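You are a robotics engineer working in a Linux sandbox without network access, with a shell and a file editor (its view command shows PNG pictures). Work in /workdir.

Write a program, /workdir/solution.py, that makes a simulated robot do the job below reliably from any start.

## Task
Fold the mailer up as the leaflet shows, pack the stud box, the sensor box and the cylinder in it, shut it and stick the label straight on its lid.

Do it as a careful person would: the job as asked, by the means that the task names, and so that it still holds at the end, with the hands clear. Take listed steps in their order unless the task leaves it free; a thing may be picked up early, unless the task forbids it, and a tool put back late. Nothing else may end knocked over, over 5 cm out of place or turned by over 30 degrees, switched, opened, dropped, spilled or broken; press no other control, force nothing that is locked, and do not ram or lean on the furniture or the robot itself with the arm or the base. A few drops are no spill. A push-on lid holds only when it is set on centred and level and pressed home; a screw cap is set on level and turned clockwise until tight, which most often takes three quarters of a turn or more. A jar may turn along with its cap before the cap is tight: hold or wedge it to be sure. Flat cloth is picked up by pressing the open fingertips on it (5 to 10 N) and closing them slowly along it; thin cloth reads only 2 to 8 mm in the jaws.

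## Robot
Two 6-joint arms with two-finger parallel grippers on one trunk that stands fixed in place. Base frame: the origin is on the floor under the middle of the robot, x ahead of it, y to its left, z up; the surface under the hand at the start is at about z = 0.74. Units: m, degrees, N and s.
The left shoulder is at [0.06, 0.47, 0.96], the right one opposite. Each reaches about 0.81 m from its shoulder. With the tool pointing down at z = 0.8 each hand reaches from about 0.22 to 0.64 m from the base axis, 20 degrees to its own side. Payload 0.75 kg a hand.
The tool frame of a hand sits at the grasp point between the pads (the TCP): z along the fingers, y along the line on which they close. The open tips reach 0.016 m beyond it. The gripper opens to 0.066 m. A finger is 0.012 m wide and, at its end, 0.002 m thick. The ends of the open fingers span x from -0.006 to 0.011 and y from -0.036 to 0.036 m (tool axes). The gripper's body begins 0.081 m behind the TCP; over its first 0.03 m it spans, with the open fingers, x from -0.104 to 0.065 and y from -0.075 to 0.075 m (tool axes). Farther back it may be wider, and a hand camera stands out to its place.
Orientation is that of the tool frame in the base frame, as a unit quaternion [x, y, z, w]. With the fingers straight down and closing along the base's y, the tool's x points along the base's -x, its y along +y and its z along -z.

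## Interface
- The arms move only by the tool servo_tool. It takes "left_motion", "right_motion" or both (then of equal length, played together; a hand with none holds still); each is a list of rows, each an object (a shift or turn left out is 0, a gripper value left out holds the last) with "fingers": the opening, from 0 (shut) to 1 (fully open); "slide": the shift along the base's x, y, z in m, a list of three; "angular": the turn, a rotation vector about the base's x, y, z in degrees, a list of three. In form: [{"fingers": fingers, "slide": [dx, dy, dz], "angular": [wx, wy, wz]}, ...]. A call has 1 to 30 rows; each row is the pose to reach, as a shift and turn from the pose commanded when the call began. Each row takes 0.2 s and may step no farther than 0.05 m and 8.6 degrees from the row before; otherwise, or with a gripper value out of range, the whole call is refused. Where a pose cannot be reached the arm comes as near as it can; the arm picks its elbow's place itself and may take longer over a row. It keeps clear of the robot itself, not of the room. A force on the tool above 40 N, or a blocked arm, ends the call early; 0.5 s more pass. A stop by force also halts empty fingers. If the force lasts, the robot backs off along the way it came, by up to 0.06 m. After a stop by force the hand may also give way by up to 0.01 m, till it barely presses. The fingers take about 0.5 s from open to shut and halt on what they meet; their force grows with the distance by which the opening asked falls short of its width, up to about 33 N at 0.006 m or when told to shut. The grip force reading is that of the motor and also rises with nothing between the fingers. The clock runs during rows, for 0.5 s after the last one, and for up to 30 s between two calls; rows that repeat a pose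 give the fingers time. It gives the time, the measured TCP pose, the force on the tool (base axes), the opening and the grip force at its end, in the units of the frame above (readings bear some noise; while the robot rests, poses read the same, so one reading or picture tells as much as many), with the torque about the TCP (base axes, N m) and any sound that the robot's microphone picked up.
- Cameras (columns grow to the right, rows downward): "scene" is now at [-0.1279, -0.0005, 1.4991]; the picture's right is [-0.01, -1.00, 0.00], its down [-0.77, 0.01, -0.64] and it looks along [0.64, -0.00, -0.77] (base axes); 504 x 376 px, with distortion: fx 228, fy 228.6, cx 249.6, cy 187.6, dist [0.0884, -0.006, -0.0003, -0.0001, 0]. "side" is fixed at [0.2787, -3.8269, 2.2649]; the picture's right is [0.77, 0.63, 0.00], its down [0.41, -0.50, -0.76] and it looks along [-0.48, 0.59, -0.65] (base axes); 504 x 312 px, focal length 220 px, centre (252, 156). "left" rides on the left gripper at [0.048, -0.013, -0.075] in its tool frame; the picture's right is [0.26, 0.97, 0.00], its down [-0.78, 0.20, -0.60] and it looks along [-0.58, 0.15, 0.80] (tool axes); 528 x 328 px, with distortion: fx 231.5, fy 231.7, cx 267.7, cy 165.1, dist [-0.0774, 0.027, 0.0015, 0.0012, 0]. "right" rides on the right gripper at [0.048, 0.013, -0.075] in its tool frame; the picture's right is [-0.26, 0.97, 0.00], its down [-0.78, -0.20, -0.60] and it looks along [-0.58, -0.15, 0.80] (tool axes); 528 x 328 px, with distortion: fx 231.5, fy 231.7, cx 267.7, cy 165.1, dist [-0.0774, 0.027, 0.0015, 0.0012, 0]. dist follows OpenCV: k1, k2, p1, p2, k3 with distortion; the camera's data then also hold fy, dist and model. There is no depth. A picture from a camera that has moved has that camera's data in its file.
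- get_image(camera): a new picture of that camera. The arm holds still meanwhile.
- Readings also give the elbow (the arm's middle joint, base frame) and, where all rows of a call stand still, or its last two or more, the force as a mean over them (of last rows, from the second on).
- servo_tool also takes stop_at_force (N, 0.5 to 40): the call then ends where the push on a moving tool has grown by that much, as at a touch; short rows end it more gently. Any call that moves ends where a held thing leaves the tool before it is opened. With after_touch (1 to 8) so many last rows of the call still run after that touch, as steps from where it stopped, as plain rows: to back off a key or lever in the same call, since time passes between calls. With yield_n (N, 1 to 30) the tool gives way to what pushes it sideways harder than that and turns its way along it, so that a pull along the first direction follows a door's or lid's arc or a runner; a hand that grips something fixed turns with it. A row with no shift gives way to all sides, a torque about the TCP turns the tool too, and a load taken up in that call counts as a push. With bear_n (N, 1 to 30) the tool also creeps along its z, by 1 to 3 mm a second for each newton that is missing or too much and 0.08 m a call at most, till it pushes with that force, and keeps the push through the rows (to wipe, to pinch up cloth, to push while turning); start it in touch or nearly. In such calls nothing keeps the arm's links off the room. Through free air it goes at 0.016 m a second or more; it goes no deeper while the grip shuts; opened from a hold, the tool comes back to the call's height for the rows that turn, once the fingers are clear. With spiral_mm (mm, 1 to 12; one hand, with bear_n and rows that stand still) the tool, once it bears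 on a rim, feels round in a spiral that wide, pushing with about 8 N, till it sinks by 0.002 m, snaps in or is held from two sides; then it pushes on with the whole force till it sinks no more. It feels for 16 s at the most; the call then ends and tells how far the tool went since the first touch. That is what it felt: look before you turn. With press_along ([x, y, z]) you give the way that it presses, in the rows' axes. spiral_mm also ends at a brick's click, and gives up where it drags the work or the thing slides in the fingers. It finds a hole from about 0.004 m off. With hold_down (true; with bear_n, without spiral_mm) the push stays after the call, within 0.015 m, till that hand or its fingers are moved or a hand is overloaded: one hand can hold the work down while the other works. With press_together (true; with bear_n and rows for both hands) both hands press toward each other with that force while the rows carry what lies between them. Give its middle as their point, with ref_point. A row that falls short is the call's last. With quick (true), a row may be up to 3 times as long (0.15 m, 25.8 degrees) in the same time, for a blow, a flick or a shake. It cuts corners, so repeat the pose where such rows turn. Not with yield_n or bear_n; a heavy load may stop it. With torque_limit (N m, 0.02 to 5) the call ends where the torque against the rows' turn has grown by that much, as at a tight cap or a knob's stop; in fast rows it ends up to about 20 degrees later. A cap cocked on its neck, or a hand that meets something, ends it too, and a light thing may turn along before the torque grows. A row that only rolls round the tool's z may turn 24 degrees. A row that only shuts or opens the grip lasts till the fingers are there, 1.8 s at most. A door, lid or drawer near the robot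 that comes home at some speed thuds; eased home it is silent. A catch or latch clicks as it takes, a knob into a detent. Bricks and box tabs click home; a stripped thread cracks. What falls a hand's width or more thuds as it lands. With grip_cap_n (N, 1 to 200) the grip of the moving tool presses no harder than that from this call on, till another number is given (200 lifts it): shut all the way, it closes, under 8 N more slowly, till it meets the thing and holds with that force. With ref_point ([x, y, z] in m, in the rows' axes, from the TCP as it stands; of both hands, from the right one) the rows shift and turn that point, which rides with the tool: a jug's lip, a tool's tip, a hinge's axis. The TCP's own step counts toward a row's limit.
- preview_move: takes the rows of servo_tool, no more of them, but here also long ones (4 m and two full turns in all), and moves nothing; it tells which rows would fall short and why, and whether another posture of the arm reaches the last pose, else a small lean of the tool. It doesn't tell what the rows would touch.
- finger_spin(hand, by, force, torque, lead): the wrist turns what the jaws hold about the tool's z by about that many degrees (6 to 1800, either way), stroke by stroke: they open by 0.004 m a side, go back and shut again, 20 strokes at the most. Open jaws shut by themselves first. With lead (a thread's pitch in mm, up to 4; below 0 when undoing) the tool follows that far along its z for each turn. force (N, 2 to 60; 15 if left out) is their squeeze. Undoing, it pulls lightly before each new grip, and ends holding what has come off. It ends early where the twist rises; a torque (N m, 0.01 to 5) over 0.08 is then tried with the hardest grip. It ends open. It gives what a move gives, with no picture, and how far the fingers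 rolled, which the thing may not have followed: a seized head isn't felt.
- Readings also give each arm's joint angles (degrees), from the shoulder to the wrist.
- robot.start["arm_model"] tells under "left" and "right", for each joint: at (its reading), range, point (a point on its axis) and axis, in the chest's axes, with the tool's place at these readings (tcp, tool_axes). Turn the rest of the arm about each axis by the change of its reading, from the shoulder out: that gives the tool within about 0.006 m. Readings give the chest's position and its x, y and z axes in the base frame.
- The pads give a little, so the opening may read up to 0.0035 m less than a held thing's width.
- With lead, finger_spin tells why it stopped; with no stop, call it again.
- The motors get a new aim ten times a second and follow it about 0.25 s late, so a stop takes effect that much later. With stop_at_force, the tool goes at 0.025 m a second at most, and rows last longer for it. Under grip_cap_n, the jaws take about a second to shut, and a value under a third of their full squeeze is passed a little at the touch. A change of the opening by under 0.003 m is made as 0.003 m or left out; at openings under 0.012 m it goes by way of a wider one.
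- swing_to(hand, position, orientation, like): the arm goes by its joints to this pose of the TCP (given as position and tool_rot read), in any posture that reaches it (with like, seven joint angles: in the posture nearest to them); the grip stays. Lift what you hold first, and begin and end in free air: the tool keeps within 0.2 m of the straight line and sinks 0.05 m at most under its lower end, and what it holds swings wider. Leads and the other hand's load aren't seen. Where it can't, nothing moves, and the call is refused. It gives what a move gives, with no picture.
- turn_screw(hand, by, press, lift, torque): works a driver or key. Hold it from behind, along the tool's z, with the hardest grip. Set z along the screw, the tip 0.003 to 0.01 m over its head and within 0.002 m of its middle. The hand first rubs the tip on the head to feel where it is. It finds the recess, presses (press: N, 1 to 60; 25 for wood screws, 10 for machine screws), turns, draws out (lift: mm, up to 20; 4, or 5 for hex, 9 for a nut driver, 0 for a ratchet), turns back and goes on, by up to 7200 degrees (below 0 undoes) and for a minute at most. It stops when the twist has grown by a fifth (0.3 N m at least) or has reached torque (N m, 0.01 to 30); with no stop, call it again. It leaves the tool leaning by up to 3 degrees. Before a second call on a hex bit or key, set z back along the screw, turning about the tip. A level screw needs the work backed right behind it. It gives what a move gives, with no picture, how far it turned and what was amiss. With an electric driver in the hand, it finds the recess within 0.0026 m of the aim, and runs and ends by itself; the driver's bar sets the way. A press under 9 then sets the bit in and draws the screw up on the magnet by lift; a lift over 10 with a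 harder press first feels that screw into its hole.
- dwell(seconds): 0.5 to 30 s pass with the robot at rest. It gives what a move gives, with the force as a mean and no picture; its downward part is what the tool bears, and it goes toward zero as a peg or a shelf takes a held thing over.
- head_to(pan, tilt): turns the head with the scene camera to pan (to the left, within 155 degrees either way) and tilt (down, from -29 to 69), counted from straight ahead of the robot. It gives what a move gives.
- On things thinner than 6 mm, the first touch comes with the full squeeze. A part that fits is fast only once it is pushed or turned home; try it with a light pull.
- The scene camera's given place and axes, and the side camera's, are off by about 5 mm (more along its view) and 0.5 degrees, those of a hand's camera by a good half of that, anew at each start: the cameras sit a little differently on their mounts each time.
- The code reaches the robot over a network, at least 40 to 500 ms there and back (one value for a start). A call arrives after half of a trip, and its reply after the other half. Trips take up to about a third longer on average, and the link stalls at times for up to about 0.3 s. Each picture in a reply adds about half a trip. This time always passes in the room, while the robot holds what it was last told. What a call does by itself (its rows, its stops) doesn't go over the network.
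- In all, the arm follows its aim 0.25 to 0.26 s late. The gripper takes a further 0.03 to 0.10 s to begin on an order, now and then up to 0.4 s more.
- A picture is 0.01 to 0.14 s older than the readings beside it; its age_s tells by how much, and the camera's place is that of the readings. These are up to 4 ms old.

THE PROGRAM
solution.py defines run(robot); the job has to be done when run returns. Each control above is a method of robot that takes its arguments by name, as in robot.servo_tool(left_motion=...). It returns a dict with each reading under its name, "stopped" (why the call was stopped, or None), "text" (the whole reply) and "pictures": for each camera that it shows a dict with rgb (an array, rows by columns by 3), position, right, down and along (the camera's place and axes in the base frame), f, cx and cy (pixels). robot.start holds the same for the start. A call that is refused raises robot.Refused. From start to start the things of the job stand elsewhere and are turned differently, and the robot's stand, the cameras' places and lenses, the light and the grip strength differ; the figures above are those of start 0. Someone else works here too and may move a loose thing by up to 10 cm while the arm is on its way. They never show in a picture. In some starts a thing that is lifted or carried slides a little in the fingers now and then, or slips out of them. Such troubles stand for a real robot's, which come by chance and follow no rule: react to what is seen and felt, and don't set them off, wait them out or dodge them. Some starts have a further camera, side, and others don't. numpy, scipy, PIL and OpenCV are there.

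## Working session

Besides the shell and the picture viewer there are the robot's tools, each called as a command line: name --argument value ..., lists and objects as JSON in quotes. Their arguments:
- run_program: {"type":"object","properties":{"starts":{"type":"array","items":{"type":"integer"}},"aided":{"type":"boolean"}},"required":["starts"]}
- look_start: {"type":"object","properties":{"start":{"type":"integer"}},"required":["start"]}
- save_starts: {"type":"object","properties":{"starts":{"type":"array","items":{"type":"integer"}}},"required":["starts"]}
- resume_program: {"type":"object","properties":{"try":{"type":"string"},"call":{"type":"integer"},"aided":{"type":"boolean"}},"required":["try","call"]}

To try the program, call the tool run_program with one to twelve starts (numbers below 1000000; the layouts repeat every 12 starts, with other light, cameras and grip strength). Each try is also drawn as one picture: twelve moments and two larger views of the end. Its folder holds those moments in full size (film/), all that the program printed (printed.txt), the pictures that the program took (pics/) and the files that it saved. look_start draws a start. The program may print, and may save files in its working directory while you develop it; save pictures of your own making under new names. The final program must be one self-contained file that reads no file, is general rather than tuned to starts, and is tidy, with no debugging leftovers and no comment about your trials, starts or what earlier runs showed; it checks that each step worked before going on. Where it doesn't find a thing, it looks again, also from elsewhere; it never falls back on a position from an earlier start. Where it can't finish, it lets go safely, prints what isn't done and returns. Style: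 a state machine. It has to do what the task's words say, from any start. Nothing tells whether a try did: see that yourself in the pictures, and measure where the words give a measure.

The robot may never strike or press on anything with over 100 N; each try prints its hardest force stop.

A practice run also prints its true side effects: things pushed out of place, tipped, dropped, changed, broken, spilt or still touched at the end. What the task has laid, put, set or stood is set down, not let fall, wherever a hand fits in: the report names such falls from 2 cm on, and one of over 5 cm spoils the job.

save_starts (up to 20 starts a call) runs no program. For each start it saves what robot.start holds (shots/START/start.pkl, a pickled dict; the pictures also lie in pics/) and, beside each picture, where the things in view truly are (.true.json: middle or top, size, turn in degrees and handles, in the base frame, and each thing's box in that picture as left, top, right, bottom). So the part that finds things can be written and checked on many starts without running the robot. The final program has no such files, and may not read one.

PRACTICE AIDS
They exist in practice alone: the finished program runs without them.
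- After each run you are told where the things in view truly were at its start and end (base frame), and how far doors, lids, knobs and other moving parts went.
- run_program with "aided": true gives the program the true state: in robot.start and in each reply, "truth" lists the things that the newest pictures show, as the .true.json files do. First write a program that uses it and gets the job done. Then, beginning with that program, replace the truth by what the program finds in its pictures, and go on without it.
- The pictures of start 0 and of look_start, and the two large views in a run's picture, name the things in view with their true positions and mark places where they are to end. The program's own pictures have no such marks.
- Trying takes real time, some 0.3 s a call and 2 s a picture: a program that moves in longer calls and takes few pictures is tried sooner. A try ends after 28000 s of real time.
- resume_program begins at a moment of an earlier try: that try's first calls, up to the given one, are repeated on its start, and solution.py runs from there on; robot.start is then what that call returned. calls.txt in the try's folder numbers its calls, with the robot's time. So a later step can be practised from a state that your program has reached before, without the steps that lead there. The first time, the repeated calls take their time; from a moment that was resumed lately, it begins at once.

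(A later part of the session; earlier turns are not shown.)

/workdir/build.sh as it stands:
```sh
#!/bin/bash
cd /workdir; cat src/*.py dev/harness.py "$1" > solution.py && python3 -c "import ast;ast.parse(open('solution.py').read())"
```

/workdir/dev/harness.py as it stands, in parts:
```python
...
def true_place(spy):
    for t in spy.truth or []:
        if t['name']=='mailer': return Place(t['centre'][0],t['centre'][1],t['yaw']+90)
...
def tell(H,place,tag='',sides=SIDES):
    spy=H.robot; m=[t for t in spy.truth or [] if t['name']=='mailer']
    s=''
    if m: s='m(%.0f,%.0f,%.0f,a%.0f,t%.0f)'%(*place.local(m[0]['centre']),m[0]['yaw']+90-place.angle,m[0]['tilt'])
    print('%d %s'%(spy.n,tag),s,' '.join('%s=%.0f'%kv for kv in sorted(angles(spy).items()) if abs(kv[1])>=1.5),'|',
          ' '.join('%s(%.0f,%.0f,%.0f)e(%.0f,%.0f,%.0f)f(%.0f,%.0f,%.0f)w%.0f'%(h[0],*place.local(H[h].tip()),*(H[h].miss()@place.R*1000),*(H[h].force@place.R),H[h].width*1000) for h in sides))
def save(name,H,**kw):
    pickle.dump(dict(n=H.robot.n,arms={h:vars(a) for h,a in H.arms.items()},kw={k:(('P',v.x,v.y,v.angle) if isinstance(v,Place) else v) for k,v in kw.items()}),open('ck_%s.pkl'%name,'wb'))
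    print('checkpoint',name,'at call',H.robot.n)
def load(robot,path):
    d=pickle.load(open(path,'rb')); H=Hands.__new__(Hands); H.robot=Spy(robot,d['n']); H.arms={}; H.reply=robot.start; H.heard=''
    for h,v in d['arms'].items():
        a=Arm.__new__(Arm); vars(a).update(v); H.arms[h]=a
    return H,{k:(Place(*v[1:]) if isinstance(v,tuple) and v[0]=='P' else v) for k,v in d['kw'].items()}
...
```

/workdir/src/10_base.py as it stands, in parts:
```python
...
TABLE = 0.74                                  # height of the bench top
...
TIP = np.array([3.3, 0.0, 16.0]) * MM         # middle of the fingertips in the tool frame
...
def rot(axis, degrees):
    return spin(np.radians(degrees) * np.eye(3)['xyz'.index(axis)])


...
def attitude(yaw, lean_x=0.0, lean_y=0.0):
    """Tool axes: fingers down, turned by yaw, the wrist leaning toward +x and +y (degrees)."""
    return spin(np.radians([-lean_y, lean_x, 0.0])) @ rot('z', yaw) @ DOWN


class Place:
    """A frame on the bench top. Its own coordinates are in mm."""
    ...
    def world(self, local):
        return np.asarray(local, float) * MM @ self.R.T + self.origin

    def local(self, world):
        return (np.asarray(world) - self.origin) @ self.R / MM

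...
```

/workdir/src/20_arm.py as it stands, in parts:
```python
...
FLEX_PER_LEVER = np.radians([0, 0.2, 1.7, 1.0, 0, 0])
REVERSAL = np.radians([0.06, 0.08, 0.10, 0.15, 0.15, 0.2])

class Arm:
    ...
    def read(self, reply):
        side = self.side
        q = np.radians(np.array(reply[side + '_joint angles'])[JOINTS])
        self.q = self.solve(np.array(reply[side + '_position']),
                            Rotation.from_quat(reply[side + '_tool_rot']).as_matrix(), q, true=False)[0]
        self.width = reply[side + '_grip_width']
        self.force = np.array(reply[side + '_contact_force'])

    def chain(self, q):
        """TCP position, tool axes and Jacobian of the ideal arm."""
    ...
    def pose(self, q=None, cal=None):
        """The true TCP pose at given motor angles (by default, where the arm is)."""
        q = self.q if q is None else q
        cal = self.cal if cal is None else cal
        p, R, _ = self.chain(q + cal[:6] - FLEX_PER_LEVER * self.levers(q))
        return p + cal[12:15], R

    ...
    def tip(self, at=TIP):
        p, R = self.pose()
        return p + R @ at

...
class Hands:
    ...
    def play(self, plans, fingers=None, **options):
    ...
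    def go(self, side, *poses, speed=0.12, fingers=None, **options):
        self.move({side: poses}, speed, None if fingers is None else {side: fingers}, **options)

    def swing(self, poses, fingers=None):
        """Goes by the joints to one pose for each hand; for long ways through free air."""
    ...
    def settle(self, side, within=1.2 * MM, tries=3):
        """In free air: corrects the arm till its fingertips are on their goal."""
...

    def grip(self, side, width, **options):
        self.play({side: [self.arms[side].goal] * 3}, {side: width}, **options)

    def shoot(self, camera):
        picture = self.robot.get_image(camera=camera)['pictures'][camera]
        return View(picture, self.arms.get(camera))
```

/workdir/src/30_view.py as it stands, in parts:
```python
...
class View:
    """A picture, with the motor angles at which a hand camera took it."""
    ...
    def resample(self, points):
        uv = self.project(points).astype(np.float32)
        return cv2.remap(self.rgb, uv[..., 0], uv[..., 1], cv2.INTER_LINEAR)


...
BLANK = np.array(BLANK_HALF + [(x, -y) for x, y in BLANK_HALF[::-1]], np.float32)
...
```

View /workdir/start0/pics/000_scene.png

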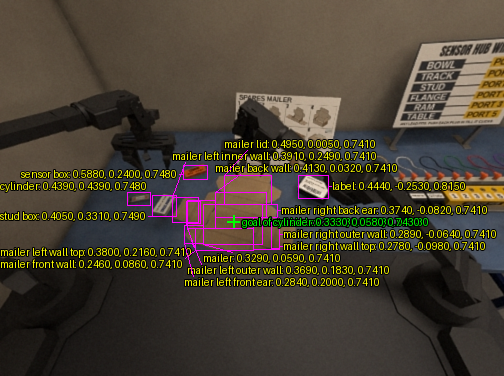

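View /workdir/runs/007_start2/film/10_105s.png

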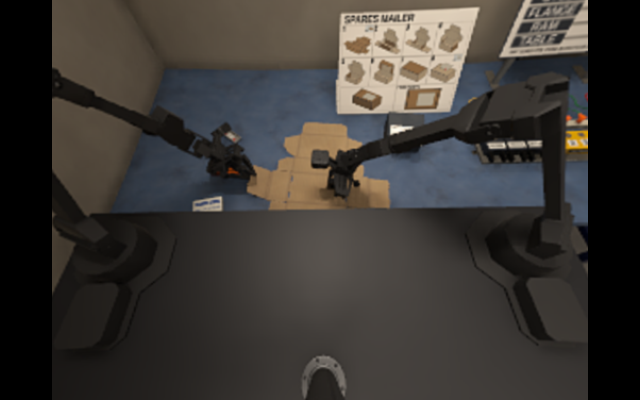

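```bash
cd /workdir && ls pics shots/2 shots/2/pics; python3 -c "
import json
d=json.load(open('shots/2/pics/000_scene.true.json'))
for t in (d if isinstance(d,list) else d.values()): print(t)
"
```

```text
pics:
m.png
m2.png
scenes0.png
scenes1.png
scenes2.png

shots/2:
pics
start.pkl

shots/2/pics:
000_left.json
000_left.png
000_left.true.json
000_right.json
000_right.png
000_right.true.json
000_scene.json
000_scene.png
000_scene.true.json
000_side.json
000_side.png
000_side.true.json
0.0
[{'name': 'mailer', 'centre': [0.291, 0.009, 0.741], 'size': [0.196, 0.113, 0.003], 'yaw': -95.0, 'tilt': 0, 'foot_top_z': [0.74, 0.743], 'box': [219, 164, 278, 195]}, {'name': 'stud box', 'centre': [0.233, 0.347, 0.749], 'size': [0.085, 0.05, 0.018], 'yaw': -79.0, 'tilt': 0, 'foot_top_z': [0.74, 0.758], 'box': [133, 184, 162, 199]}, {'name': 'mailer inside', 'top': [0.295, 0.008, 0.743], 'size': [0.152, 0.086], 'yaw': -95.0}, {'name': 'sensor box', 'centre': [0.373, 0.317, 0.748], 'size': [0.095, 0.04, 0.016], 'yaw': -90.0, 'tilt': 0, 'foot_top_z': [0.74, 0.756], 'box': [148, 153, 178, 165]}, {'name': 'cylinder', 'centre': [0.52, 0.319, 0.748], 'size': [0.08, 0.032, 0.016], 'yaw': 50.0, 'tilt': 0, 'foot_top_z': [0.74, 0.756], 'box': [157, 119, 179, 136]}, {'name': 'label', 'centre': [0.449, -0.286, 0.815], 'size': [0.1, 0.076, 0.0], 'yaw': -99.0, 'tilt': 0, 'foot_top_z': [0.815, 0.816], 'box': [318, 118, 348, 138]}, {'name': 'mailer back wall', 'centre': [0.379, 0.0, 0.741], 'moves': 'turns', 'axis': [-0.09, -1.0, 0.0], 'pivot': [0.347, 0.003, 0.741], 'now': -0.0, 'shut_open': [90.0, 0.0], 'box': [224, 149, 277, 167]}, {'name': 'mailer right outer wall', 'centre': [0.279, -0.121, 0.741], 'moves': 'turns', 'axis': [-1.0, 0.09, 0.0], 'pivot': [0.282, -0.089, 0.741], 'now': -0.0, 'shut_open':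 [90.0, 0.0], 'box': [276, 167, 296, 196]}, {'name': 'mailer front wall', 'centre': [0.204, 0.017, 0.741], 'moves': 'turns', 'axis': [0.09, 1.0, 0.0], 'pivot': [0.235, 0.014, 0.741], 'now': 0.0, 'shut_open': [90.0, 0.0], 'box': [219, 191, 276, 197]}, {'name': 'mailer right back ear', 'centre': [0.366, -0.119, 0.741], 'handles': [[0.36, -0.138, 0.741]], 'moves': 'turns', 'axis': [-1.0, 0.09, 0.0], 'pivot': [0.37, -0.094, 0.741], 'now': 0.0, 'shut_open': [90.0, 0.0], 'box': [277, 153, 292, 168]}, {'name': 'mailer right wall top', 'centre': [0.276, -0.155, 0.741], 'moves': 'turns', 'axis': [-1.0, 0.09, 0.0], 'pivot': [0.276, -0.152, 0.741], 'now': 0.0, 'shut_open': [90.0, 0.0], 'box': [296, 168, 297, 196]}, {'name': 'mailer right inner wall', 'centre': [0.272, -0.189, 0.741], 'handles': [[0.27, -0.213, 0.741]], 'moves': 'turns', 'axis': [-1.0, 0.09, 0.0], 'pivot': [0.275, -0.159, 0.741], 'now': 0.0, 'shut_open': [90.0, 0.0], 'box': [297, 169, 317, 196]}, {'name': 'mailer left outer wall', 'centre': [0.303, 0.138, 0.741], 'moves': 'turns', 'axis': [1.0, -0.09, 0.0], 'pivot': [0.3, 0.107, 0.741], 'now': -0.0, 'shut_open': [90.0, 0.0], 'box': [200, 162, 223, 191]}, {'name': 'mailer lid', 'centre': [0.465, -0.008, 0.741], 'moves': 'turns', 'axis': [-0.09, -1.0, 0.0], 'pivot': [0.41, -0.002, 0.741], 'now': -0.0, 'shut_open': [90.0, 0.0], 'box': [229, 128, 276, 152]}, {'name': 'mailer left back ear', 'centre': [0.389, 0.12, 0.741], 'handles': [[0.387, 0.14, 0.741]], 'moves': 'turns', 'axis': [1.0, -0.09, 0.0], 'pivot': [0.388, 0.095, 0.741], 'now': 0.0, 'shut_open': [90.0, 0.0], 'box': [210, 150, 227, 163]}, {'name': 'mailer left front ear', 'centre': [0.216, 0.136, 0.741], 'handles': [[0.222, 0.155, 0.741]], 'moves': 'turns', 'axis': [1.0, -0.09, 0.0], 'pivot': [0.212, 0.112, 0.741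], 'now': -0.0, 'shut_open': [90.0, 0.0], 'box': [203, 191, 220, 198]}]
```

```bash
cd /workdir && python3 - <<'E'
import re
s=open('src/20_arm.py').read()
s=s.replace("REVERSAL = np","STIFFNESS = np.array([43.0, 250.0, 227.0, 10.35, 37.0, 10.4])     # N m per radian\nREVERSAL = np")
s=s.replace('''    def grip(self, side, width''','''    def press(self, side, force, rows=3):
        """From a pose that just touches: bears on the work with a force (base axes), without sliding."""
        arm = self.arms[side]
        _, R, J = arm.chain(arm.goal)
        bend = (J[:3] + np.cross(J[3:].T, R @ TIP).T).T @ force / STIFFNESS
        self.play({side: [arm.goal + bend * f for f in np.arange(1, rows + 1) / rows]})

    def grip(self, side, width''')
open('src/20_arm.py','w').write(s)
E
cat > dev/e2.py <<'E'
def run(robot):
    H,d=load(robot,'/workdir/runs/006_start2/ck_cal.pkl'); P=d['P']
    A=attitude(90,0,-25)
    H.swing({'right':P.pose([0,-50,50],A)},{'right':0.04}); H.go('right',P.pose([0,-50,10],A)); H.settle('right')
    H.go('right',P.pose([0,-50,4],A),speed=.03); tell(H,P,'touch',['right'])
    H.press('right',np.array([0,0,-10.])); tell(H,P,'press',['right'])
    B=attitude(0,0,40); w=0.03; low=TIP+[0,w/2,0]
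    def L(pts,tag,sp=.04): H.go('left',*[P.pose([0,y,z],B,low) for y,z in pts],speed=sp); tell(H,P,'%s %d,%d '%(tag,*pts[-1])+str(P.local(H['left'].tip(low))),[])
    def arc(y0,r,a): return (y0+r*np.cos(np.radians(a)),1.5+r*np.sin(np.radians(a)))
    dy=P.local(true_place(H.robot).origin)[1]; print('dy',dy)
    H.swing({'left':P.pose([0,242,50],B,low)},{'left':w}); L([(242,10)],'near'); H.settle('left')
    L([(240,1)],'down')
    h=168+dy
    L([arc(h,57,0)],'in')
    for a in (10,20,30,40,50): L([arc(h,57,a-5),arc(h,57,a)],'a%d'%a)
    L([arc(h,75,45),arc(h,75,10)],'off')
    H.robot.dwell(seconds=10); tell(H,P,'dwell',[])
    save('a',H,P=P)
    # push from below about the outer hinge
    L([(215,5)],'under')
    h=98+dy
    for a in (15,30,45,60,75,90):
        L([arc(h,105,b) for b in range(max(5,a-40),a+1,5)],'push%d'%a,.08)
        L([arc(h,105,b) for b in range(a,max(0,a-41),-5)],'  back',.08)
    H.shoot('scene')
E
./build.sh dev/e2.py
```

```text
(no output)
```

resume_program --try "006_start2" --call 25 --aided true

```text
start 2: the program ran to its end; ended at 138 s after 32 calls; force stops 0; side effects: spares box is still touched; picture: runs/008_start2/film.png
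truly, at the start (base frame, m): mailer middle [0.291, 0.009, 0.741], turned -95.0 degrees; stud box middle [0.233, 0.347, 0.749], turned -79.0 degrees; mailer inside top [0.295, 0.008, 0.743], turned -95.0 degrees; sensor box middle [0.373, 0.317, 0.748], turned -90.0 degrees; cylinder middle [0.52, 0.319, 0.748], turned 50.0 degrees; label middle [0.449, -0.286, 0.815], turned -99.0 degrees; mailer back wall middle [0.379, 0.0, 0.741], turned to -0.0 degrees (shut 90.0, open 0.0); mailer right outer wall middle [0.279, -0.121, 0.741], turned to -0.0 degrees (shut 90.0, open 0.0); mailer front wall middle [0.204, 0.017, 0.741], turned to 0.0 degrees (shut 90.0, open 0.0); mailer right back ear middle [0.366, -0.119, 0.741], turned to 0.0 degrees (shut 90.0, open 0.0); mailer right wall top middle [0.276, -0.155, 0.741], turned to 0.0 degrees (shut 90.0, open 0.0); mailer right inner wall middle [0.272, -0.189, 0.741], turned to 0.0 degrees (shut 90.0, open 0.0); mailer left outer wall middle [0.303, 0.138, 0.741], turned to -0.0 degrees (shut 90.0, open 0.0); mailer lid middle [0.465, -0.008, 0.741], turned to -0.0 degrees (shut 90.0, open 0.0); mailer left back ear middle [0.389, 0.12, 0.741], turned to 0.0 degrees (shut 90.0, open 0.0); mailer left front ear middle [0.216, 0.136, 0.741], turned to -0.0 degrees (shut 90.0, open 0.0)
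truly, at the end (base frame, m): mailer middle [0.29, 0.006, 0.741], turned -95.0 degrees; stud box middle [0.233, 0.347, 0.749], turned -79.0 degrees; mailer inside top [0.294, 0.006, 0.743], turned -95.0 degrees; sensor box middle [0.373, 0.317, 0.748], turned -90.0 degrees; cylinder middle [0.52, 0.319, 0.748], turned 50.0 degrees; label middle [0.449, -0.286, 0.815], turned -99.0 degrees; mailer right outer wall middle [0.279, -0.123, 0.742], turned to 0.1 degrees (shut 90.0, open 0.0); mailer front wall middle [0.203, 0.014, 0.742], turned to 0.1 degrees (shut 90.0, open 0.0); mailer back wall middle [0.378, -0.002, 0.741], turned to 0.0 degrees (shut 90.0, open 0.0); mailer left wall top middle [0.305, 0.17, 0.742], turned to -0.0 degrees (shut 90.0, open 0.0); mailer left inner wall middle [0.308, 0.205, 0.742], turned to 0.0 degrees (shut 90.0, open 0.0); mailer left outer wall middle [0.302, 0.136, 0.742], turned to 0.0 degrees (shut 90.0, open 0.0); mailer right back ear middle [0.366, -0.121, 0.741], turned to 0.0 degrees (shut 90.0, open 0.0); mailer right wall top middle [0.275, -0.158, 0.742], turned to -0.0 degrees (shut 90.0, open 0.0); mailer left back ear middle [0.387, 0.118, 0.742], turned to -0.0 degrees (shut 90.0, open 0.0); mailer left front ear middle [0.215, 0.133, 0.742], turned to -0.0 degrees (shut 90.0, open 0.0)
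truly, parts that move: mailer back wall turns from 90 (shut) to 0 (open) degrees: -0 at the start, -0 to -0 on the way, 0 at the end; mailer right outer wall turns from 90 (shut) to 0 (open) degrees: -0 at the start, -0 to 0.1 on the way, 0.1 at the end; mailer front wall turns from 90 (shut) to 0 (open) degrees: 0 at the start, 0 to 0.1 on the way, 0.1 at the end; mailer right back ear turns from 90 (shut) to 0 (open) degrees: 0 at the start, 0 to 0 on the way, 0 at the end; mailer right wall top turns from 90 (shut) to 0 (open) degrees: 0 at the start, 0 to 0 on the way, -0 at the end; mailer right inner wall turns from 90 (shut) to 0 (open) degrees: 0 at the start, 0 to 0 on the way, -0 at the end; mailer left outer wall turns from 90 (shut) to 0 (open) degrees: -0 at the start, -0 to -0 on the way, 0 at the end; mailer lid turns from 90 (shut) to 0 (open) degrees: -0 at the start, -0 to -0 on the way, 0 at the end
30 touch m(2,3,1,a0,t0)  | r(-0,-47,6)e(-0,3,2)f(-2,-3,3)w40
31 press m(2,2,1,a0,t0)  | r(-1,-49,6)e(5,12,15)f(2,6,13)w40
dy 1.6205105975545604
33 near 242,10 [ -1.9 241.9   9. ] m(2,2,1,a0,t0)  | 
35 down 240,1 [  0.4 239.6   2.5] m(2,1,1,a0,t0)  | 
36 in 226,1 [ -0.4 228.3   2.5] m(2,1,1,a0,t0)  | 
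37 a10 225,11 [ -0.8 225.3  12. ] m(2,1,1,a0,t0)  | 
38 a20 223,20 [ -3.  223.5  21. ] m(2,1,1,a0,t0)  | 
39 a30 218,29 [ -4.1 219.   30.1] m(2,1,1,a0,t0)  | 
40 a40 213,38 [ -1.9 213.4  38.4] m(2,1,1,a0,t0)  | 
41 a50 206,45 [ -0.9 206.1  45.9] m(1,1,1,a0,t0)  | 
42 off 243,14 [  0.4 244.5  16.2] m(1,1,1,a0,t0)  | 
43 dwell m(1,1,1,a0,t0)  | 
checkpoint a at call 43
44 under 215,5 [ -0.6 214.7   7. ] m(1,1,1,a0,t0)  | 
45 push15 201,28 [ -2.8 200.7  28.7] m(1,1,1,a0,t0)  | 
46   back 204,10 [ -1.2 204.4  11.7] m(1,1,1,a0,t0)  | 
47 push30 190,53 [ -1.2 191.5  53.7] m(1,-0,1,a0,t0)  | 
48   back 204,10 [ -2.1 205.6  11.8] m(1,-0,1,a0,t0)  | 
49 push45 173,75 [ -0.7 173.6  77.3] m(1,-0,1,a0,t0)  | 
50   back 204,10 [ -0.5 204.7  10.9] m(1,-0,1,a0,t0)  | 
51 push60 152,92 [  0.4 151.2  94. ] m(1,-0,1,a0,t0)  | 
52   back 198,37 [  0.6 198.5  38.8] m(1,-0,1,a0,t0)  | 
53 push75 126,102 [  0.3 127.1 103.8] m(1,-0,1,a0,t0)  | 
54   back 185,61 [  1.  184.8  63.6] m(1,-0,1,a0,t0)  | 
55 push90 99,106 [ -1.9  99.6 107.9] m(1,-0,1,a0,t0)  | 
56   back 167,81 [  0.3 166.6  83.7] m(1,-0,1,a0,t0)  |
```

```bash
cd /workdir && cat > dev/e2.py <<'E'
def run(robot):
    H,d=load(robot,'/workdir/runs/006_start2/ck_cal.pkl'); P=d['P']
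    A=attitude(90,0,-25)
    H.swing({'right':P.pose([0,-50,50],A)},{'right':0.04}); H.go('right',P.pose([0,-50,10],A)); H.settle('right')
    H.go('right',P.pose([0,-50,4],A),speed=.03)
    H.press('right',np.array([0,0,-10.])); tell(H,P,'press',['right'])
    B=attitude(0,0,25); w=0.03; low=TIP+[0,w/2,0]
    def L(pts,tag,sp=.04): H.go('left',*[P.pose([0,y,z],B,low) for y,z in pts],speed=sp); tell(H,P,'%s %d,%d '%(tag,*pts[-1])+str(P.local(H['left'].tip(low))),[])
    def arc(y0,r,a): return (y0+r*np.cos(np.radians(a)),1.5+r*np.sin(np.radians(a)))
    dy=P.local(true_place(H.robot).origin)[1]; print('dy',dy)
    H.swing({'left':P.pose([0,242,50],B,low)},{'left':w}); L([(238,10)],'near'); H.settle('left')
    L([(237,-2)],'down')
    h=168+dy
    L([(h+54,-2)],'in')
    for a in (10,20,30,40,50): L([arc(h,55,a-5),arc(h,55,a)],'a%d'%a)
    L([arc(h,75,45),arc(h,75,10)],'off')
    H.robot.dwell(seconds=10); tell(H,P,'dwell',[])
    save('a',H,P=P)
    B=attitude(0,0,45)
    L([(240,5),(215,5)],'under')
    h=98+dy
    for a in (15,30,45,60,75,90):
        L([arc(h,105,b) for b in range(max(5,a-40),a+1,5)],'push%d'%a,.08)
        L([arc(h,105,b) for b in range(a,max(0,a-41),-5)],'  back',.08)
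    H.shoot('scene')
E
./build.sh dev/e2.py
```

```text
(no output)
```

resume_program --try "006_start2" --call 25 --aided true

```text
start 2: the program ran to its end; ended at 140 s after 32 calls; force stops 0; side effects: spares box is still touched; picture: runs/009_start2/film.png
truly, at the start (base frame, m): mailer middle [0.291, 0.009, 0.741], turned -95.0 degrees; stud box middle [0.233, 0.347, 0.749], turned -79.0 degrees; mailer inside top [0.295, 0.008, 0.743], turned -95.0 degrees; sensor box middle [0.373, 0.317, 0.748], turned -90.0 degrees; cylinder middle [0.52, 0.319, 0.748], turned 50.0 degrees; label middle [0.449, -0.286, 0.815], turned -99.0 degrees; mailer back wall middle [0.379, 0.0, 0.741], turned to -0.0 degrees (shut 90.0, open 0.0); mailer right outer wall middle [0.279, -0.121, 0.741], turned to -0.0 degrees (shut 90.0, open 0.0); mailer front wall middle [0.204, 0.017, 0.741], turned to 0.0 degrees (shut 90.0, open 0.0); mailer right back ear middle [0.366, -0.119, 0.741], turned to 0.0 degrees (shut 90.0, open 0.0); mailer right wall top middle [0.276, -0.155, 0.741], turned to 0.0 degrees (shut 90.0, open 0.0); mailer right inner wall middle [0.272, -0.189, 0.741], turned to 0.0 degrees (shut 90.0, open 0.0); mailer left outer wall middle [0.303, 0.138, 0.741], turned to -0.0 degrees (shut 90.0, open 0.0); mailer lid middle [0.465, -0.008, 0.741], turned to -0.0 degrees (shut 90.0, open 0.0); mailer left back ear middle [0.389, 0.12, 0.741], turned to 0.0 degrees (shut 90.0, open 0.0); mailer left front ear middle [0.216, 0.136, 0.741], turned to -0.0 degrees (shut 90.0, open 0.0)
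truly, at the end (base frame, m): mailer middle [0.29, 0.006, 0.741], turned -95.0 degrees; stud box middle [0.233, 0.347, 0.749], turned -79.0 degrees; mailer inside top [0.294, 0.006, 0.743], turned -95.0 degrees; sensor box middle [0.373, 0.317, 0.748], turned -90.0 degrees; cylinder middle [0.52, 0.319, 0.748], turned 50.0 degrees; label middle [0.449, -0.286, 0.815], turned -99.0 degrees; mailer right outer wall middle [0.278, -0.123, 0.742], turned to 0.0 degrees (shut 90.0, open 0.0); mailer left wall top middle [0.306, 0.17, 0.742], turned to -0.2 degrees (shut 90.0, open 0.0); mailer front wall middle [0.203, 0.014, 0.742], turned to 0.1 degrees (shut 90.0, open 0.0); mailer back wall middle [0.378, -0.002, 0.741], turned to 0.0 degrees (shut 90.0, open 0.0); mailer left inner wall middle [0.309, 0.204, 0.742], turned to 0.0 degrees (shut 90.0, open 0.0); mailer right back ear middle [0.366, -0.121, 0.742], turned to 0.0 degrees (shut 90.0, open 0.0); mailer left outer wall middle [0.302, 0.136, 0.742], turned to 0.1 degrees (shut 90.0, open 0.0); mailer right wall top middle [0.275, -0.158, 0.742], turned to -0.0 degrees (shut 90.0, open 0.0); mailer left back ear middle [0.388, 0.118, 0.742], turned to 0.0 degrees (shut 90.0, open 0.0); mailer left front ear middle [0.215, 0.134, 0.742], turned to -0.0 degrees (shut 90.0, open 0.0)
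truly, parts that move: mailer back wall turns from 90 (shut) to 0 (open) degrees: -0 at the start, -0 to -0 on the way, 0 at the end; mailer right outer wall turns from 90 (shut) to 0 (open) degrees: -0 at the start, -0 to 0.1 on the way, 0 at the end; mailer front wall turns from 90 (shut) to 0 (open) degrees: 0 at the start, 0 to 0.1 on the way, 0.1 at the end; mailer right back ear turns from 90 (shut) to 0 (open) degrees: 0 at the start, 0 to 0 on the way, 0 at the end; mailer right wall top turns from 90 (shut) to 0 (open) degrees: 0 at the start, 0 to 0 on the way, -0 at the end; mailer right inner wall turns from 90 (shut) to 0 (open) degrees: 0 at the start, 0 to 0 on the way, -0 at the end; mailer left outer wall turns from 90 (shut) to 0 (open) degrees: -0 at the start, -0 to 0.4 on the way, 0.1 at the end; mailer lid turns from 90 (shut) to 0 (open) degrees: -0 at the start, -0 to -0 on the way, 0 at the end
29 press m(2,3,1,a0,t0)  | r(-1,-50,6)e(5,11,15)f(2,8,15)w40
dy 2.6166314040353877
31 near 238,10 [ -1.3 239.    9.5] m(2,2,1,a0,t0)  | 
35 down 237,-2 [  0.8 236.    0.2] m(2,2,1,a0,t0)  | 
36 in 224,-2 [  1.3 235.1   0.2] m(2,2,1,a0,t0)  | 
37 a10 224,11 [ -4.3 226.3  10. ] m(2,1,1,a0,t0)  | 
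38 a20 222,20 [ -2.  222.4  20.6] m(2,1,1,a0,t0)  | 
39 a30 218,28 [ -3.5 218.8  28.7] m(2,1,1,a0,t0)  | 
40 a40 212,36 [ -2.4 213.3  36.5] m(2,1,1,a0,t0)  | 
41 a50 205,43 [ -2.  206.1  43.6] m(2,1,1,a0,t0)  | 
42 off 244,14 [ -1.5 245.1  15.5] m(2,1,1,a0,t0)  | 
43 dwell m(2,1,1,a0,t0)  | 
checkpoint a at call 43
44 under 215,5 [ -2.4 214.9   5.1] m(2,1,1,a0,t0)  | 
45 push15 202,28 [ -3.1 202.1  27.8] m(2,1,1,a0,t0)  | 
46   back 205,10 [ -2.7 205.3  10.9] m(2,1,1,a0,t0)  | 
47 push30 191,53 [ -2.9 192.8  52.4] m(2,1,1,a0,t0)  | 
48   back 205,10 [ -2.9 206.1  10.7] m(1,-0,1,a0,t0)  | 
49 push45 174,75 [ -2.2 175.   76.2] m(1,-0,1,a0,t0)  | 
50   back 205,10 [ -1.7 205.2  10.4] m(1,-0,1,a0,t0)  | 
51 push60 153,92 [ -1.9 152.9  92.3] m(1,-0,1,a0,t0)  | 
52   back 199,37 [ -0.6 199.4  38.1] m(1,-0,1,a0,t0)  | 
53 push75 127,102 [ -1.8 128.  102. ] m(1,-0,1,a0,t0)  | 
54   back 186,61 [ -0.3 186.4  61.8] m(1,-0,1,a0,t0)  | 
55 push90 100,106 [ -3.  100.8 106.4] m(1,-0,1,a0,t0)  | 
56   back 168,81 [ -1.4 167.7  82.9] m(1,-0,1,a0,t0)  |
```

```bash
cd /workdir && cat > dev/e2.py <<'E'
def run(robot):
    H,d=load(robot,'/workdir/runs/006_start2/ck_cal.pkl'); P=d['P']
    A=attitude(90,0,-25)
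    H.swing({'right':P.pose([0,-50,50],A)},{'right':0.04}); H.go('right',P.pose([0,-50,10],A)); H.settle('right')
    H.go('right',P.pose([0,-50,4],A),speed=.03)
    H.press('right',np.array([0,0,-10.]))
    B=attitude(0,0,3); at=TIP
    def L(pts,tag='',sp=.04):
        H.go('left',*[P.pose([0,y,z],B,at) for y,z in pts],speed=sp)
        if tag: tell(H,P,'%s %d,%d '%(tag,*pts[-1])+str(P.local(H['left'].tip(at))),[])
    def arc(y0,r,a): return (y0+r*np.cos(np.radians(a)),1.5+r*np.sin(np.radians(a)))
    H.swing({'left':P.pose([0,250,50],B,at)},{'left':.014})
    for gap,zc,last in ((4,-3,0),(8,-2,0),(6,-5,0),(6,-3,1)):
        h=168+P.local(true_place(H.robot).origin)[1]
        at=TIP-[0,.0085,0]
        L([(h+62+gap,10)]); H.grip('left',.014); H.settle('left')
        L([(h+62+gap,zc)],'down')
        H.grip('left',.014+2*(gap+8)/1000); at=TIP-[0,.0085+(gap+8)/1000,0]
        tell(H,P,'open'+str(P.local(H['left'].tip(at))),['left'])
        L([arc(h,54,6),arc(h,54,12)],'a12')
        if not last: L([arc(h,85,10)])
    for a in (20,30,40,50,60): L([arc(h,54,a-5),arc(h,54,a)],'a%d'%a)
    L([arc(h,80,55),arc(h,80,10)],'off')
    H.robot.dwell(seconds=10); tell(H,P,'dwell',[])
    save('a',H,P=P)
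    B=attitude(0,0,45); at=TIP+[0,.021,0]
    L([(260,30)]);L([(240,5),(215,5)],'under')
    h=h-70
    for a in (15,30,45,60,75,90):
        L([arc(h,105,b) for b in range(max(5,a-40),a+1,5)],'push%d'%a,.08)
        L([arc(h,105,b) for b in range(a,max(0,a-41),-5)],'  back',.08)
    H.shoot('scene')
E
./build.sh dev/e2.py
```

```text
(no output)
```

resume_program --try "006_start2" --call 25 --aided true

```text
start 2: the program crashed; ended at 77 s after 9 calls; force stops 1, the hardest at 40 N; side effects: spares box left inner is still touched; picture: runs/010_start2/film.png
truly, at the start (base frame, m): mailer middle [0.291, 0.009, 0.741], turned -95.0 degrees; stud box middle [0.233, 0.347, 0.749], turned -79.0 degrees; mailer inside top [0.295, 0.008, 0.743], turned -95.0 degrees; sensor box middle [0.373, 0.317, 0.748], turned -90.0 degrees; cylinder middle [0.52, 0.319, 0.748], turned 50.0 degrees; label middle [0.449, -0.286, 0.815], turned -99.0 degrees; mailer back wall middle [0.379, 0.0, 0.741], turned to -0.0 degrees (shut 90.0, open 0.0); mailer right outer wall middle [0.279, -0.121, 0.741], turned to -0.0 degrees (shut 90.0, open 0.0); mailer front wall middle [0.204, 0.017, 0.741], turned to 0.0 degrees (shut 90.0, open 0.0); mailer right back ear middle [0.366, -0.119, 0.741], turned to 0.0 degrees (shut 90.0, open 0.0); mailer right wall top middle [0.276, -0.155, 0.741], turned to 0.0 degrees (shut 90.0, open 0.0); mailer right inner wall middle [0.272, -0.189, 0.741], turned to 0.0 degrees (shut 90.0, open 0.0); mailer left outer wall middle [0.303, 0.138, 0.741], turned to -0.0 degrees (shut 90.0, open 0.0); mailer lid middle [0.465, -0.008, 0.741], turned to -0.0 degrees (shut 90.0, open 0.0); mailer left back ear middle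 [0.389, 0.12, 0.741], turned to 0.0 degrees (shut 90.0, open 0.0); mailer left front ear middle [0.216, 0.136, 0.741], turned to -0.0 degrees (shut 90.0, open 0.0)
truly, at the end (base frame, m): mailer middle [0.292, 0.001, 0.741], turned -95.0 degrees; stud box middle [0.233, 0.347, 0.749], turned -79.0 degrees; mailer inside top [0.296, 0.001, 0.743], turned -95.0 degrees; sensor box middle [0.373, 0.317, 0.748], turned -90.0 degrees; cylinder middle [0.52, 0.319, 0.748], turned 50.0 degrees; label middle [0.449, -0.286, 0.815], turned -99.0 degrees; mailer left inner wall middle [0.309, 0.199, 0.742], turned to 0.7 degrees (shut 90.0, open 0.0); mailer right outer wall middle [0.281, -0.128, 0.742], turned to 0.4 degrees (shut 90.0, open 0.0); mailer left wall top middle [0.306, 0.165, 0.741], turned to -0.0 degrees (shut 90.0, open 0.0); mailer front wall middle [0.204, 0.009, 0.742], turned to 0.3 degrees (shut 90.0, open 0.0); mailer back wall middle [0.38, -0.006, 0.742], turned to 0.1 degrees (shut 90.0, open 0.0); mailer right back ear middle [0.368, -0.126, 0.742], turned to 0.3 degrees (shut 90.0, open 0.0); mailer right wall top middle [0.278, -0.163, 0.742], turned to 0.0 degrees (shut 90.0, open 0.0); mailer left outer wall middle [0.303, 0.131, 0.741], turned to -0.0 degrees (shut 90.0, open 0.0); mailer right inner wall middle [0.275, -0.197, 0.742], turned to 0.0 degrees (shut 90.0, open 0.0); mailer left back ear middle [0.388, 0.113, 0.742], turned to 0.0 degrees (shut 90.0, open 0.0)
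truly, parts that move: mailer back wall turns from 90 (shut) to 0 (open) degrees: -0 at the start, -0 to 0.1 on the way, 0.1 at the end; mailer right outer wall turns from 90 (shut) to 0 (open) degrees: -0 at the start, -0 to 0.4 on the way, 0.4 at the end; mailer front wall turns from 90 (shut) to 0 (open) degrees: 0 at the start, 0 to 0.3 on the way, 0.3 at the end; mailer right back ear turns from 90 (shut) to 0 (open) degrees: 0 at the start, 0 to 0.3 on the way, 0.3 at the end; mailer right wall top turns from 90 (shut) to 0 (open) degrees: 0 at the start, 0 to 0 on the way, 0 at the end; mailer right inner wall turns from 90 (shut) to 0 (open) degrees: 0 at the start, 0 to 0 on the way, 0 at the end; mailer left outer wall turns from 90 (shut) to 0 (open) degrees: -0 at the start, -0 to -0 on the way, -0 at the end; mailer lid turns from 90 (shut) to 0 (open) degrees: -0 at the start, -0 to -0 on the way, -0 at the end
33 down 235,-3 [ -0.3 235.9   0.3] m(2,1,1,a0,t0)  | 
   [34] stops so far: 1, the hardest at 40 N
   [34] stopped in row 1 (right hand): the force on the tool passed its limit at 40 N (the readings are from after the stop); the commanded pose is now the measured one
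Traceback (most recent call last):
  File "solution.py", line 638, in run
    H.grip('left',.014+2*(gap+8)/1000); at=TIP-[0,.0085+(gap+8)/1000,0]
    ~~~~~~^^^^^^^^^^^^^^^^^^^^^^^^^^^^
  File "solution.py", line 309, in grip
    self.play({side: [self.arms[side].goal] * 3}, {side: width}, **options)
    ~~~~~~~~~^^^^^^^^^^^^^^^^^^^^^^^^^^^^^^^^^^^^^^^^^^^^^^^^^^^^^^^^^^^^^^
  File "solution.py", line 273, in play
    raise Trouble('a move was cut short: %s' % (self.reply['stopped'] or self.reply['text']))
<run_path>.Trouble: a move was cut short: stopped in row 1 (right hand): the force on the tool passed its limit at 40 N (the readings are from after the stop); the commanded pose is now the measured one
```

```bash
cd /workdir && cat > dev/e2.py <<'E'
def run(robot):
    H,d=load(robot,'/workdir/runs/006_start2/ck_cal.pkl'); P=d['P']
    A=attitude(90,0,-20)
    H.swing({'right':P.pose([0,-50,50],A)},{'right':0.04}); H.go('right',P.pose([0,-50,10],A)); H.settle('right')
    H.go('right',P.pose([0,-50,4],A),speed=.03)
    H.press('right',np.array([0,0,-5.]))
    B=attitude(0,0,12); at=TIP+[0,.02,0]
    def L(pts,tag='',sp=.04):
        H.go('left',*[P.pose([0,y,z],B,at) for y,z in pts],speed=sp); p=P.local(H['left'].tip(at))
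        if tag: tell(H,P,'%s %.0f,%.1f '%(tag,*pts[-1])+str(p)+' F%.0f'%np.linalg.norm(H['right'].force),[])
        return p
    def arc(y0,r,a): return (y0+r*np.cos(np.radians(a)),1.5+r*np.sin(np.radians(a)))
    H.swing({'left':P.pose([0,250,50],B,at)},{'left':.04})
    L([(245,10)]); H.settle('left'); zc=L([(245,-2)],'touch')[2]
    for hz,pre,last in ((0.3,7,0),(2,7,0),(1,4,0),(1,7,1)):
        h=168+P.local(true_place(H.robot).origin)[1]; e=h+62
        L([(e+20,10)]); z=zc+hz
        p=L([(e+10,z)]); z+=zc+hz-p[2]
        p=L([(e+4,z)],'near'); z+=0.5*(zc+hz-p[2])
        L([(e-pre,z)],'in')
        L([arc(h,62-pre-1,6),arc(h,62-pre-1,14)],'a14')
        if not last: L([arc(h,85,10)])
    for a in (20,30,40,50,60): L([arc(h,54,a-5),arc(h,54,a)],'a%d'%a)
    L([arc(h,80,55),arc(h,80,10)],'off')
    H.robot.dwell(seconds=10); tell(H,P,'dwell',[])
    save('a',H,P=P)
    B=attitude(0,0,45)
    L([(260,30)]);L([(240,5),(215,5)],'under')
    h=h-70
    for a in (15,30,45,60,75,90):
        L([arc(h,105,b) for b in range(max(5,a-40),a+1,5)],'push%d'%a,.08)
        L([arc(h,105,b) for b in range(a,max(0,a-41),-5)],'  back',.08)
    H.shoot('scene')
E
./build.sh dev/e2.py
```

```text
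(no output)
```

resume_program --try "006_start2" --call 25 --aided true

```text
start 2: the program ran to its end; ended at 182 s after 58 calls; force stops 0; side effects: spares box is still touched; spares box left inner is still touched; picture: runs/011_start2/film.png
truly, at the start (base frame, m): mailer middle [0.291, 0.009, 0.741], turned -95.0 degrees; stud box middle [0.233, 0.347, 0.749], turned -79.0 degrees; mailer inside top [0.295, 0.008, 0.743], turned -95.0 degrees; sensor box middle [0.373, 0.317, 0.748], turned -90.0 degrees; cylinder middle [0.52, 0.319, 0.748], turned 50.0 degrees; label middle [0.449, -0.286, 0.815], turned -99.0 degrees; mailer back wall middle [0.379, 0.0, 0.741], turned to -0.0 degrees (shut 90.0, open 0.0); mailer right outer wall middle [0.279, -0.121, 0.741], turned to -0.0 degrees (shut 90.0, open 0.0); mailer front wall middle [0.204, 0.017, 0.741], turned to 0.0 degrees (shut 90.0, open 0.0); mailer right back ear middle [0.366, -0.119, 0.741], turned to 0.0 degrees (shut 90.0, open 0.0); mailer right wall top middle [0.276, -0.155, 0.741], turned to 0.0 degrees (shut 90.0, open 0.0); mailer right inner wall middle [0.272, -0.189, 0.741], turned to 0.0 degrees (shut 90.0, open 0.0); mailer left outer wall middle [0.303, 0.138, 0.741], turned to -0.0 degrees (shut 90.0, open 0.0); mailer lid middle [0.465, -0.008, 0.741], turned to -0.0 degrees (shut 90.0, open 0.0); mailer left back ear middle [0.389, 0.12, 0.741], turned to 0.0 degrees (shut 90.0, open 0.0); mailer left front ear middle [0.216, 0.136, 0.741], turned to -0.0 degrees (shut 90.0, open 0.0)
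truly, at the end (base frame, m): mailer middle [0.291, 0.005, 0.741], turned -95.0 degrees; stud box middle [0.233, 0.347, 0.749], turned -79.0 degrees; mailer inside top [0.295, 0.005, 0.743], turned -95.0 degrees; sensor box middle [0.373, 0.317, 0.748], turned -90.0 degrees; cylinder middle [0.52, 0.319, 0.748], turned 50.0 degrees; label middle [0.449, -0.286, 0.815], turned -99.0 degrees; mailer left inner wall middle [0.306, 0.168, 0.816], turned to 16.1 degrees (shut 90.0, open 0.0); mailer left wall top middle [0.304, 0.152, 0.786], turned to 6.9 degrees (shut 90.0, open 0.0); mailer right outer wall middle [0.279, -0.124, 0.742], turned to 0.0 degrees (shut 90.0, open 0.0); mailer left outer wall middle [0.302, 0.127, 0.763], turned to 41.5 degrees (shut 90.0, open 0.0); mailer back wall middle [0.378, -0.003, 0.741], turned to 0.0 degrees (shut 90.0, open 0.0); mailer front wall middle [0.203, 0.013, 0.742], turned to 0.0 degrees (shut 90.0, open 0.0); mailer right back ear middle [0.366, -0.122, 0.742], turned to 0.0 degrees (shut 90.0, open 0.0); mailer right wall top middle [0.275, -0.159, 0.742], turned to -0.0 degrees (shut 90.0, open 0.0); mailer left back ear middle [0.388, 0.117, 0.742], turned to 0.0 degrees (shut 90.0, open 0.0); mailer left front ear middle [0.216, 0.133, 0.742], turned to -0.0 degrees (shut 90.0, open 0.0)
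truly, parts that move: mailer back wall turns from 90 (shut) to 0 (open) degrees: -0 at the start, -0 to -0 on the way, 0 at the end; mailer right outer wall turns from 90 (shut) to 0 (open) degrees: -0 at the start, -0 to -0 on the way, 0 at the end; mailer front wall turns from 90 (shut) to 0 (open) degrees: 0 at the start, 0 to 0.1 on the way, 0 at the end; mailer right back ear turns from 90 (shut) to 0 (open) degrees: 0 at the start, 0 to 0 on the way, 0 at the end; mailer right wall top turns from 90 (shut) to 0 (open) degrees: 0 at the start, 0 to 0 on the way, -0 at the end; mailer right inner wall turns from 90 (shut) to 0 (open) degrees: 0 at the start, 0 to 0 on the way, -0 at the end; mailer left outer wall turns from 90 (shut) to 0 (open) degrees: -0 at the start, -0 to 77.4 on the way, 41.5 at the end; mailer lid turns from 90 (shut) to 0 (open) degrees: -0 at the start, -0 to -0 on the way, 0 at the end
38 touch 245,-2.0 [ -2.4 246.2  -0.5] F12 m(2,2,1,a0,t0)  | 
41 near 236,-0.2 [ -2.2 235.3   0.4] F12 m(2,1,1,a0,t0)  | 
42 in 225,-0.5 [ -2.1 228.3  -0.2] F12 m(2,1,1,a0,t0)  | 
43 a14 222,14.6 [ -2.6 226.8  12.3] F14 m(2,1,1,a0,t0) Li=3 Lo=3 Lt=3 | 
47 near 235,1.2 [ -1.3 234.6   1.1] F11 m(2,1,1,a0,t0)  | 
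48 in 224,1.4 [ -2.5 227.4   0.5] F12 m(2,1,1,a0,t0)  | 
49 a14 221,14.6 [ -2.5 226.2  12.1] F12 m(1,-0,1,a0,t0) Li=3 Lo=3 Lt=3 | 
53 near 234,-0.2 [ -1.6 234.2  -0.3] F12 m(1,-0,1,a0,t0)  | 
54 in 226,0.2 [ -0.6 227.3   0.2] F12 m(1,-0,1,a0,t0)  | 
55 a14 223,15.3 [ -1.8 226.1  13.1] F13 m(1,-0,1,a0,t0) Li=2 Lo=4 Lt=3 | 
59 near 234,-0.6 [ -1.8 233.4   0.2] F12 m(1,-0,1,a0,t0)  | 
60 in 223,-0.5 [ -2.7 226.5  -0.3] F13 m(1,-0,1,a0,t0)  | 
61 a14 220,14.6 [ -2.  225.2  11.7] F15 m(2,-0,1,a0,t0) Li=3 Lo=3 Lt=3 | 
62 a20 218,20.0 [ -1.5 223.3  17.8] F15 m(2,-0,1,a0,t0) Li=7 Lo=2 Lt=7 | 
63 a30 214,28.5 [ -1.4 220.5  27.2] F13 m(2,-1,1,a0,t0) Li=11 Lo=2 Lt=11 | 
64 a40 209,36.2 [ -1.5 214.7  35.2] F14 m(2,-1,1,a0,t0) Li=18 Lt=17 | 
65 a50 202,42.9 [ -1.  205.7  42.3] F13 m(2,-1,1,a0,t0) Li=30 Lt=18 | 
66 a60 195,48.3 [ -1.1 196.9  48.4] F14 m(2,-1,1,a0,t0) Li=36 Lo=3 Lt=18 | 
67 off 246,15.4 [ -1.8 246.7  16.5] F13 m(2,-1,1,a0,t0) Li=14 Lt=5 | 
68 dwell m(2,-1,1,a0,t0) Li=14 Lt=5 | 
checkpoint a at call 68
70 under 215,5.0 [ -2.4 215.7   5.6] F13 m(2,-1,1,a0,t0) Li=14 Lt=5 | 
71 push15 199,28.7 [ -2.5 199.8  27.6] F14 m(2,-1,1,a0,t0) Li=18 Lo=7 Lt=8 | 
72   back 202,10.7 [ -1.8 202.8  10.4] F12 m(2,-1,1,a0,t0) Li=16 Lt=7 | 
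73 push30 188,54.0 [ -3.1 189.4  51.8] F12 m(2,-1,1,a0,t0) Li=21 Lo=17 Lt=11 | 
74   back 202,10.7 [ -1.9 202.7  10.5] F12 m(2,-1,1,a0,t0) Li=15 Lo=4 Lt=6 | 
75 push45 172,75.7 [ -2.3 173.7  74.7] F13 m(2,-1,1,a0,t0) Li=21 Lo=32 Lt=11 | 
76   back 202,10.7 [ -1.7 203.3  10.5] F13 m(2,-1,1,a0,t0) Li=15 Lo=12 Lt=6 | 
77 push60 150,92.4 [ -2.  151.   91.7] F13 m(2,-1,1,a0,t0) Li=23 Lo=46 Lt=12 | 
78   back 196,37.4 [ -0.5 196.9  36.7] F13 m(2,-1,1,a0,t0) Li=15 Lo=20 Lt=6 | 
79 push75 125,102.9 [ -2.4 125.8 102. ] F12 m(2,-1,1,a0,t0) Li=22 Lo=62 Lt=11 | 
80   back 184,61.7 [ -0.2 184.1  62.4] F12 m(2,-1,1,a0,t0) Li=15 Lo=28 Lt=6 | 
81 push90 98,106.5 [ -2.   98.6 106.1] F12 m(2,-1,1,a0,t0) Li=21 Lo=77 Lt=10 | 
82   back 165,81.9 [ -0.9 165.2  82.1] F13 m(2,-1,1,a0,t0) Li=16 Lo=42 Lt=7 |
```

```bash
cd /workdir
cat > dev/lib.py <<'E'
import glob,pickle,json,sys
for f in sorted(glob.glob('/workdir/src/*.py')): exec(compile(open(f).read(),f,'exec'))
np.set_printoptions(precision=1, suppress=True, linewidth=200)
def start(n): return pickle.load(open('/workdir/shots/%d/start.pkl'%n,'rb'))
def truth(n,cam='scene'):
    d=json.load(open('/workdir/shots/%d/pics/000_%s.true.json'%(n,cam)))
    return {t['name']:t for t in [v for v in d.values() if isinstance(v,list)][0]}
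E
cat > /tmp/lay.py <<'E'
exec(open('/workdir/dev/lib.py').read())
tiles=[]
for n in range(12):
    s=start(n); v=View(s['pictures']['scene']); T={}
    for c in('left','right','scene'): T.update(truth(n,c))
    k=2.6e-3
    x,y=np.meshgrid(np.arange(0.85,0.12,-k),np.arange(0.66,-0.6,-k),indexing='ij')
    im=np.clip(v.resample(np.stack([x,y,x*0+TABLE],-1))*1.8,0,255).astype(np.uint8)
    px=lambda p:np.round(np.c_[(0.66-p[:,1])/k,(0.85-p[:,0])/k]).astype(np.int32)
    for name in('stud box','sensor box','cylinder','label'):
        if name in T:
            t=T[name]; c=np.array([[1,1,0],[1,-1,0],[-1,-1,0],[-1,1,0]])*np.array(t['size'])/2@rot('z',t['yaw']).T+t['centre']
            cv2.polylines(im,[px(c)],True,(0,255,0),1)
    t=T['mailer']; P=Place(*t['centre'][:2],t['yaw']+90)
    cv2.polylines(im,[px(P.world(np.c_[BLANK,BLANK[:,0]*0]))],True,(255,255,0),1)
    cv2.polylines(im,[px(Place(.34,0.02,0).world(np.c_[BLANK,BLANK[:,0]*0]))],True,(255,0,255),1)
    cv2.putText(im,str(n),(5,20),0,.7,(255,255,255),2); tiles.append(im)
    print(n,P,[(a[:3],T[a]['centre'][:2],T[a]['yaw']) for a in('stud box','sensor box','cylinder','label') if a in T])
cv2.imwrite('/workdir/pics/lay.png',np.vstack([np.hstack(tiles[i:i+3]) for i in range(0,12,3)])[...,::-1])
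E
python3 /tmp/lay.py
```

```text
0 (0.3290, 0.0590, -18.0) [('stu', [0.405, 0.331], 165.0), ('sen', [0.588, 0.24], -63.0), ('cyl', [0.439, 0.439], 104.0), ('lab', [0.444, -0.253], -125.0)]
1 (0.3250, 0.0400, 13.0) [('stu', [0.446, 0.344], 151.0), ('sen', [0.436, 0.257], -176.0), ('cyl', [0.215, 0.376], -56.0), ('lab', [0.409, -0.29], -105.0)]
2 (0.2910, 0.0090, -5.0) [('stu', [0.233, 0.347], -79.0), ('sen', [0.373, 0.317], -90.0), ('cyl', [0.52, 0.319], 50.0), ('lab', [0.449, -0.286], -99.0)]
3 (0.2950, 0.0270, 8.0) [('stu', [0.332, 0.475], 17.0), ('sen', [0.39, 0.316], 6.0), ('cyl', [0.604, 0.239], -170.0), ('lab', [0.482, -0.27], -108.0)]
4 (0.2930, 0.1460, 31.0) [('stu', [0.257, 0.369], -54.0), ('sen', [0.321, 0.484], 52.0), ('cyl', [0.541, 0.376], -81.0), ('lab', [0.262, -0.262], -103.0)]
5 (0.3570, 0.1310, -25.0) [('stu', [0.568, 0.302], 151.0), ('sen', [0.306, 0.442], 177.0), ('cyl', [0.535, 0.471], -60.0), ('lab', [0.393, -0.263], -88.0)]
6 (0.3530, 0.1060, -35.0) [('stu', [0.276, 0.437], -68.0), ('sen', [0.507, 0.457], -5.0), ('cyl', [0.37, 0.335], 152.0), ('lab', [0.529, -0.299], -53.0)]
7 (0.3180, 0.0610, -18.0) [('stu', [0.356, 0.418], 167.0), ('sen', [0.47, 0.433], -75.0), ('cyl', [0.462, 0.315], 156.0), ('lab', [0.329, -0.281], -82.0)]
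8 (0.3220, 0.0770, 45.0) [('stu', [0.286, 0.408], -96.0), ('sen', [0.374, 0.439], 115.0), ('cyl', [0.496, 0.471], -9.0), ('lab', [0.491, -0.303], -74.0)]
9 (0.3400, 0.1130, -15.0) [('stu', [0.487, 0.424], -35.0), ('sen', [0.281, 0.397], -134.0), ('cyl', [0.52, 0.246], -135.0), ('lab', [0.311, -0.325], -88.0)]
10 (0.3170, 0.0100, -8.0) [('stu', [0.335, 0.349], -84.0), ('sen', [0.548, 0.226], 166.0), ('cyl', [0.428, 0.443], 1.0), ('lab', [0.412, -0.266], -126.0)]
11 (0.3070, 0.0450, 2.0) [('stu', [0.276, 0.355], -68.0), ('sen', [0.373, 0.356], -68.0), ('cyl', [0.478, 0.301], -88.0), ('lab', [0.282, -0.276], -82.0)]
```

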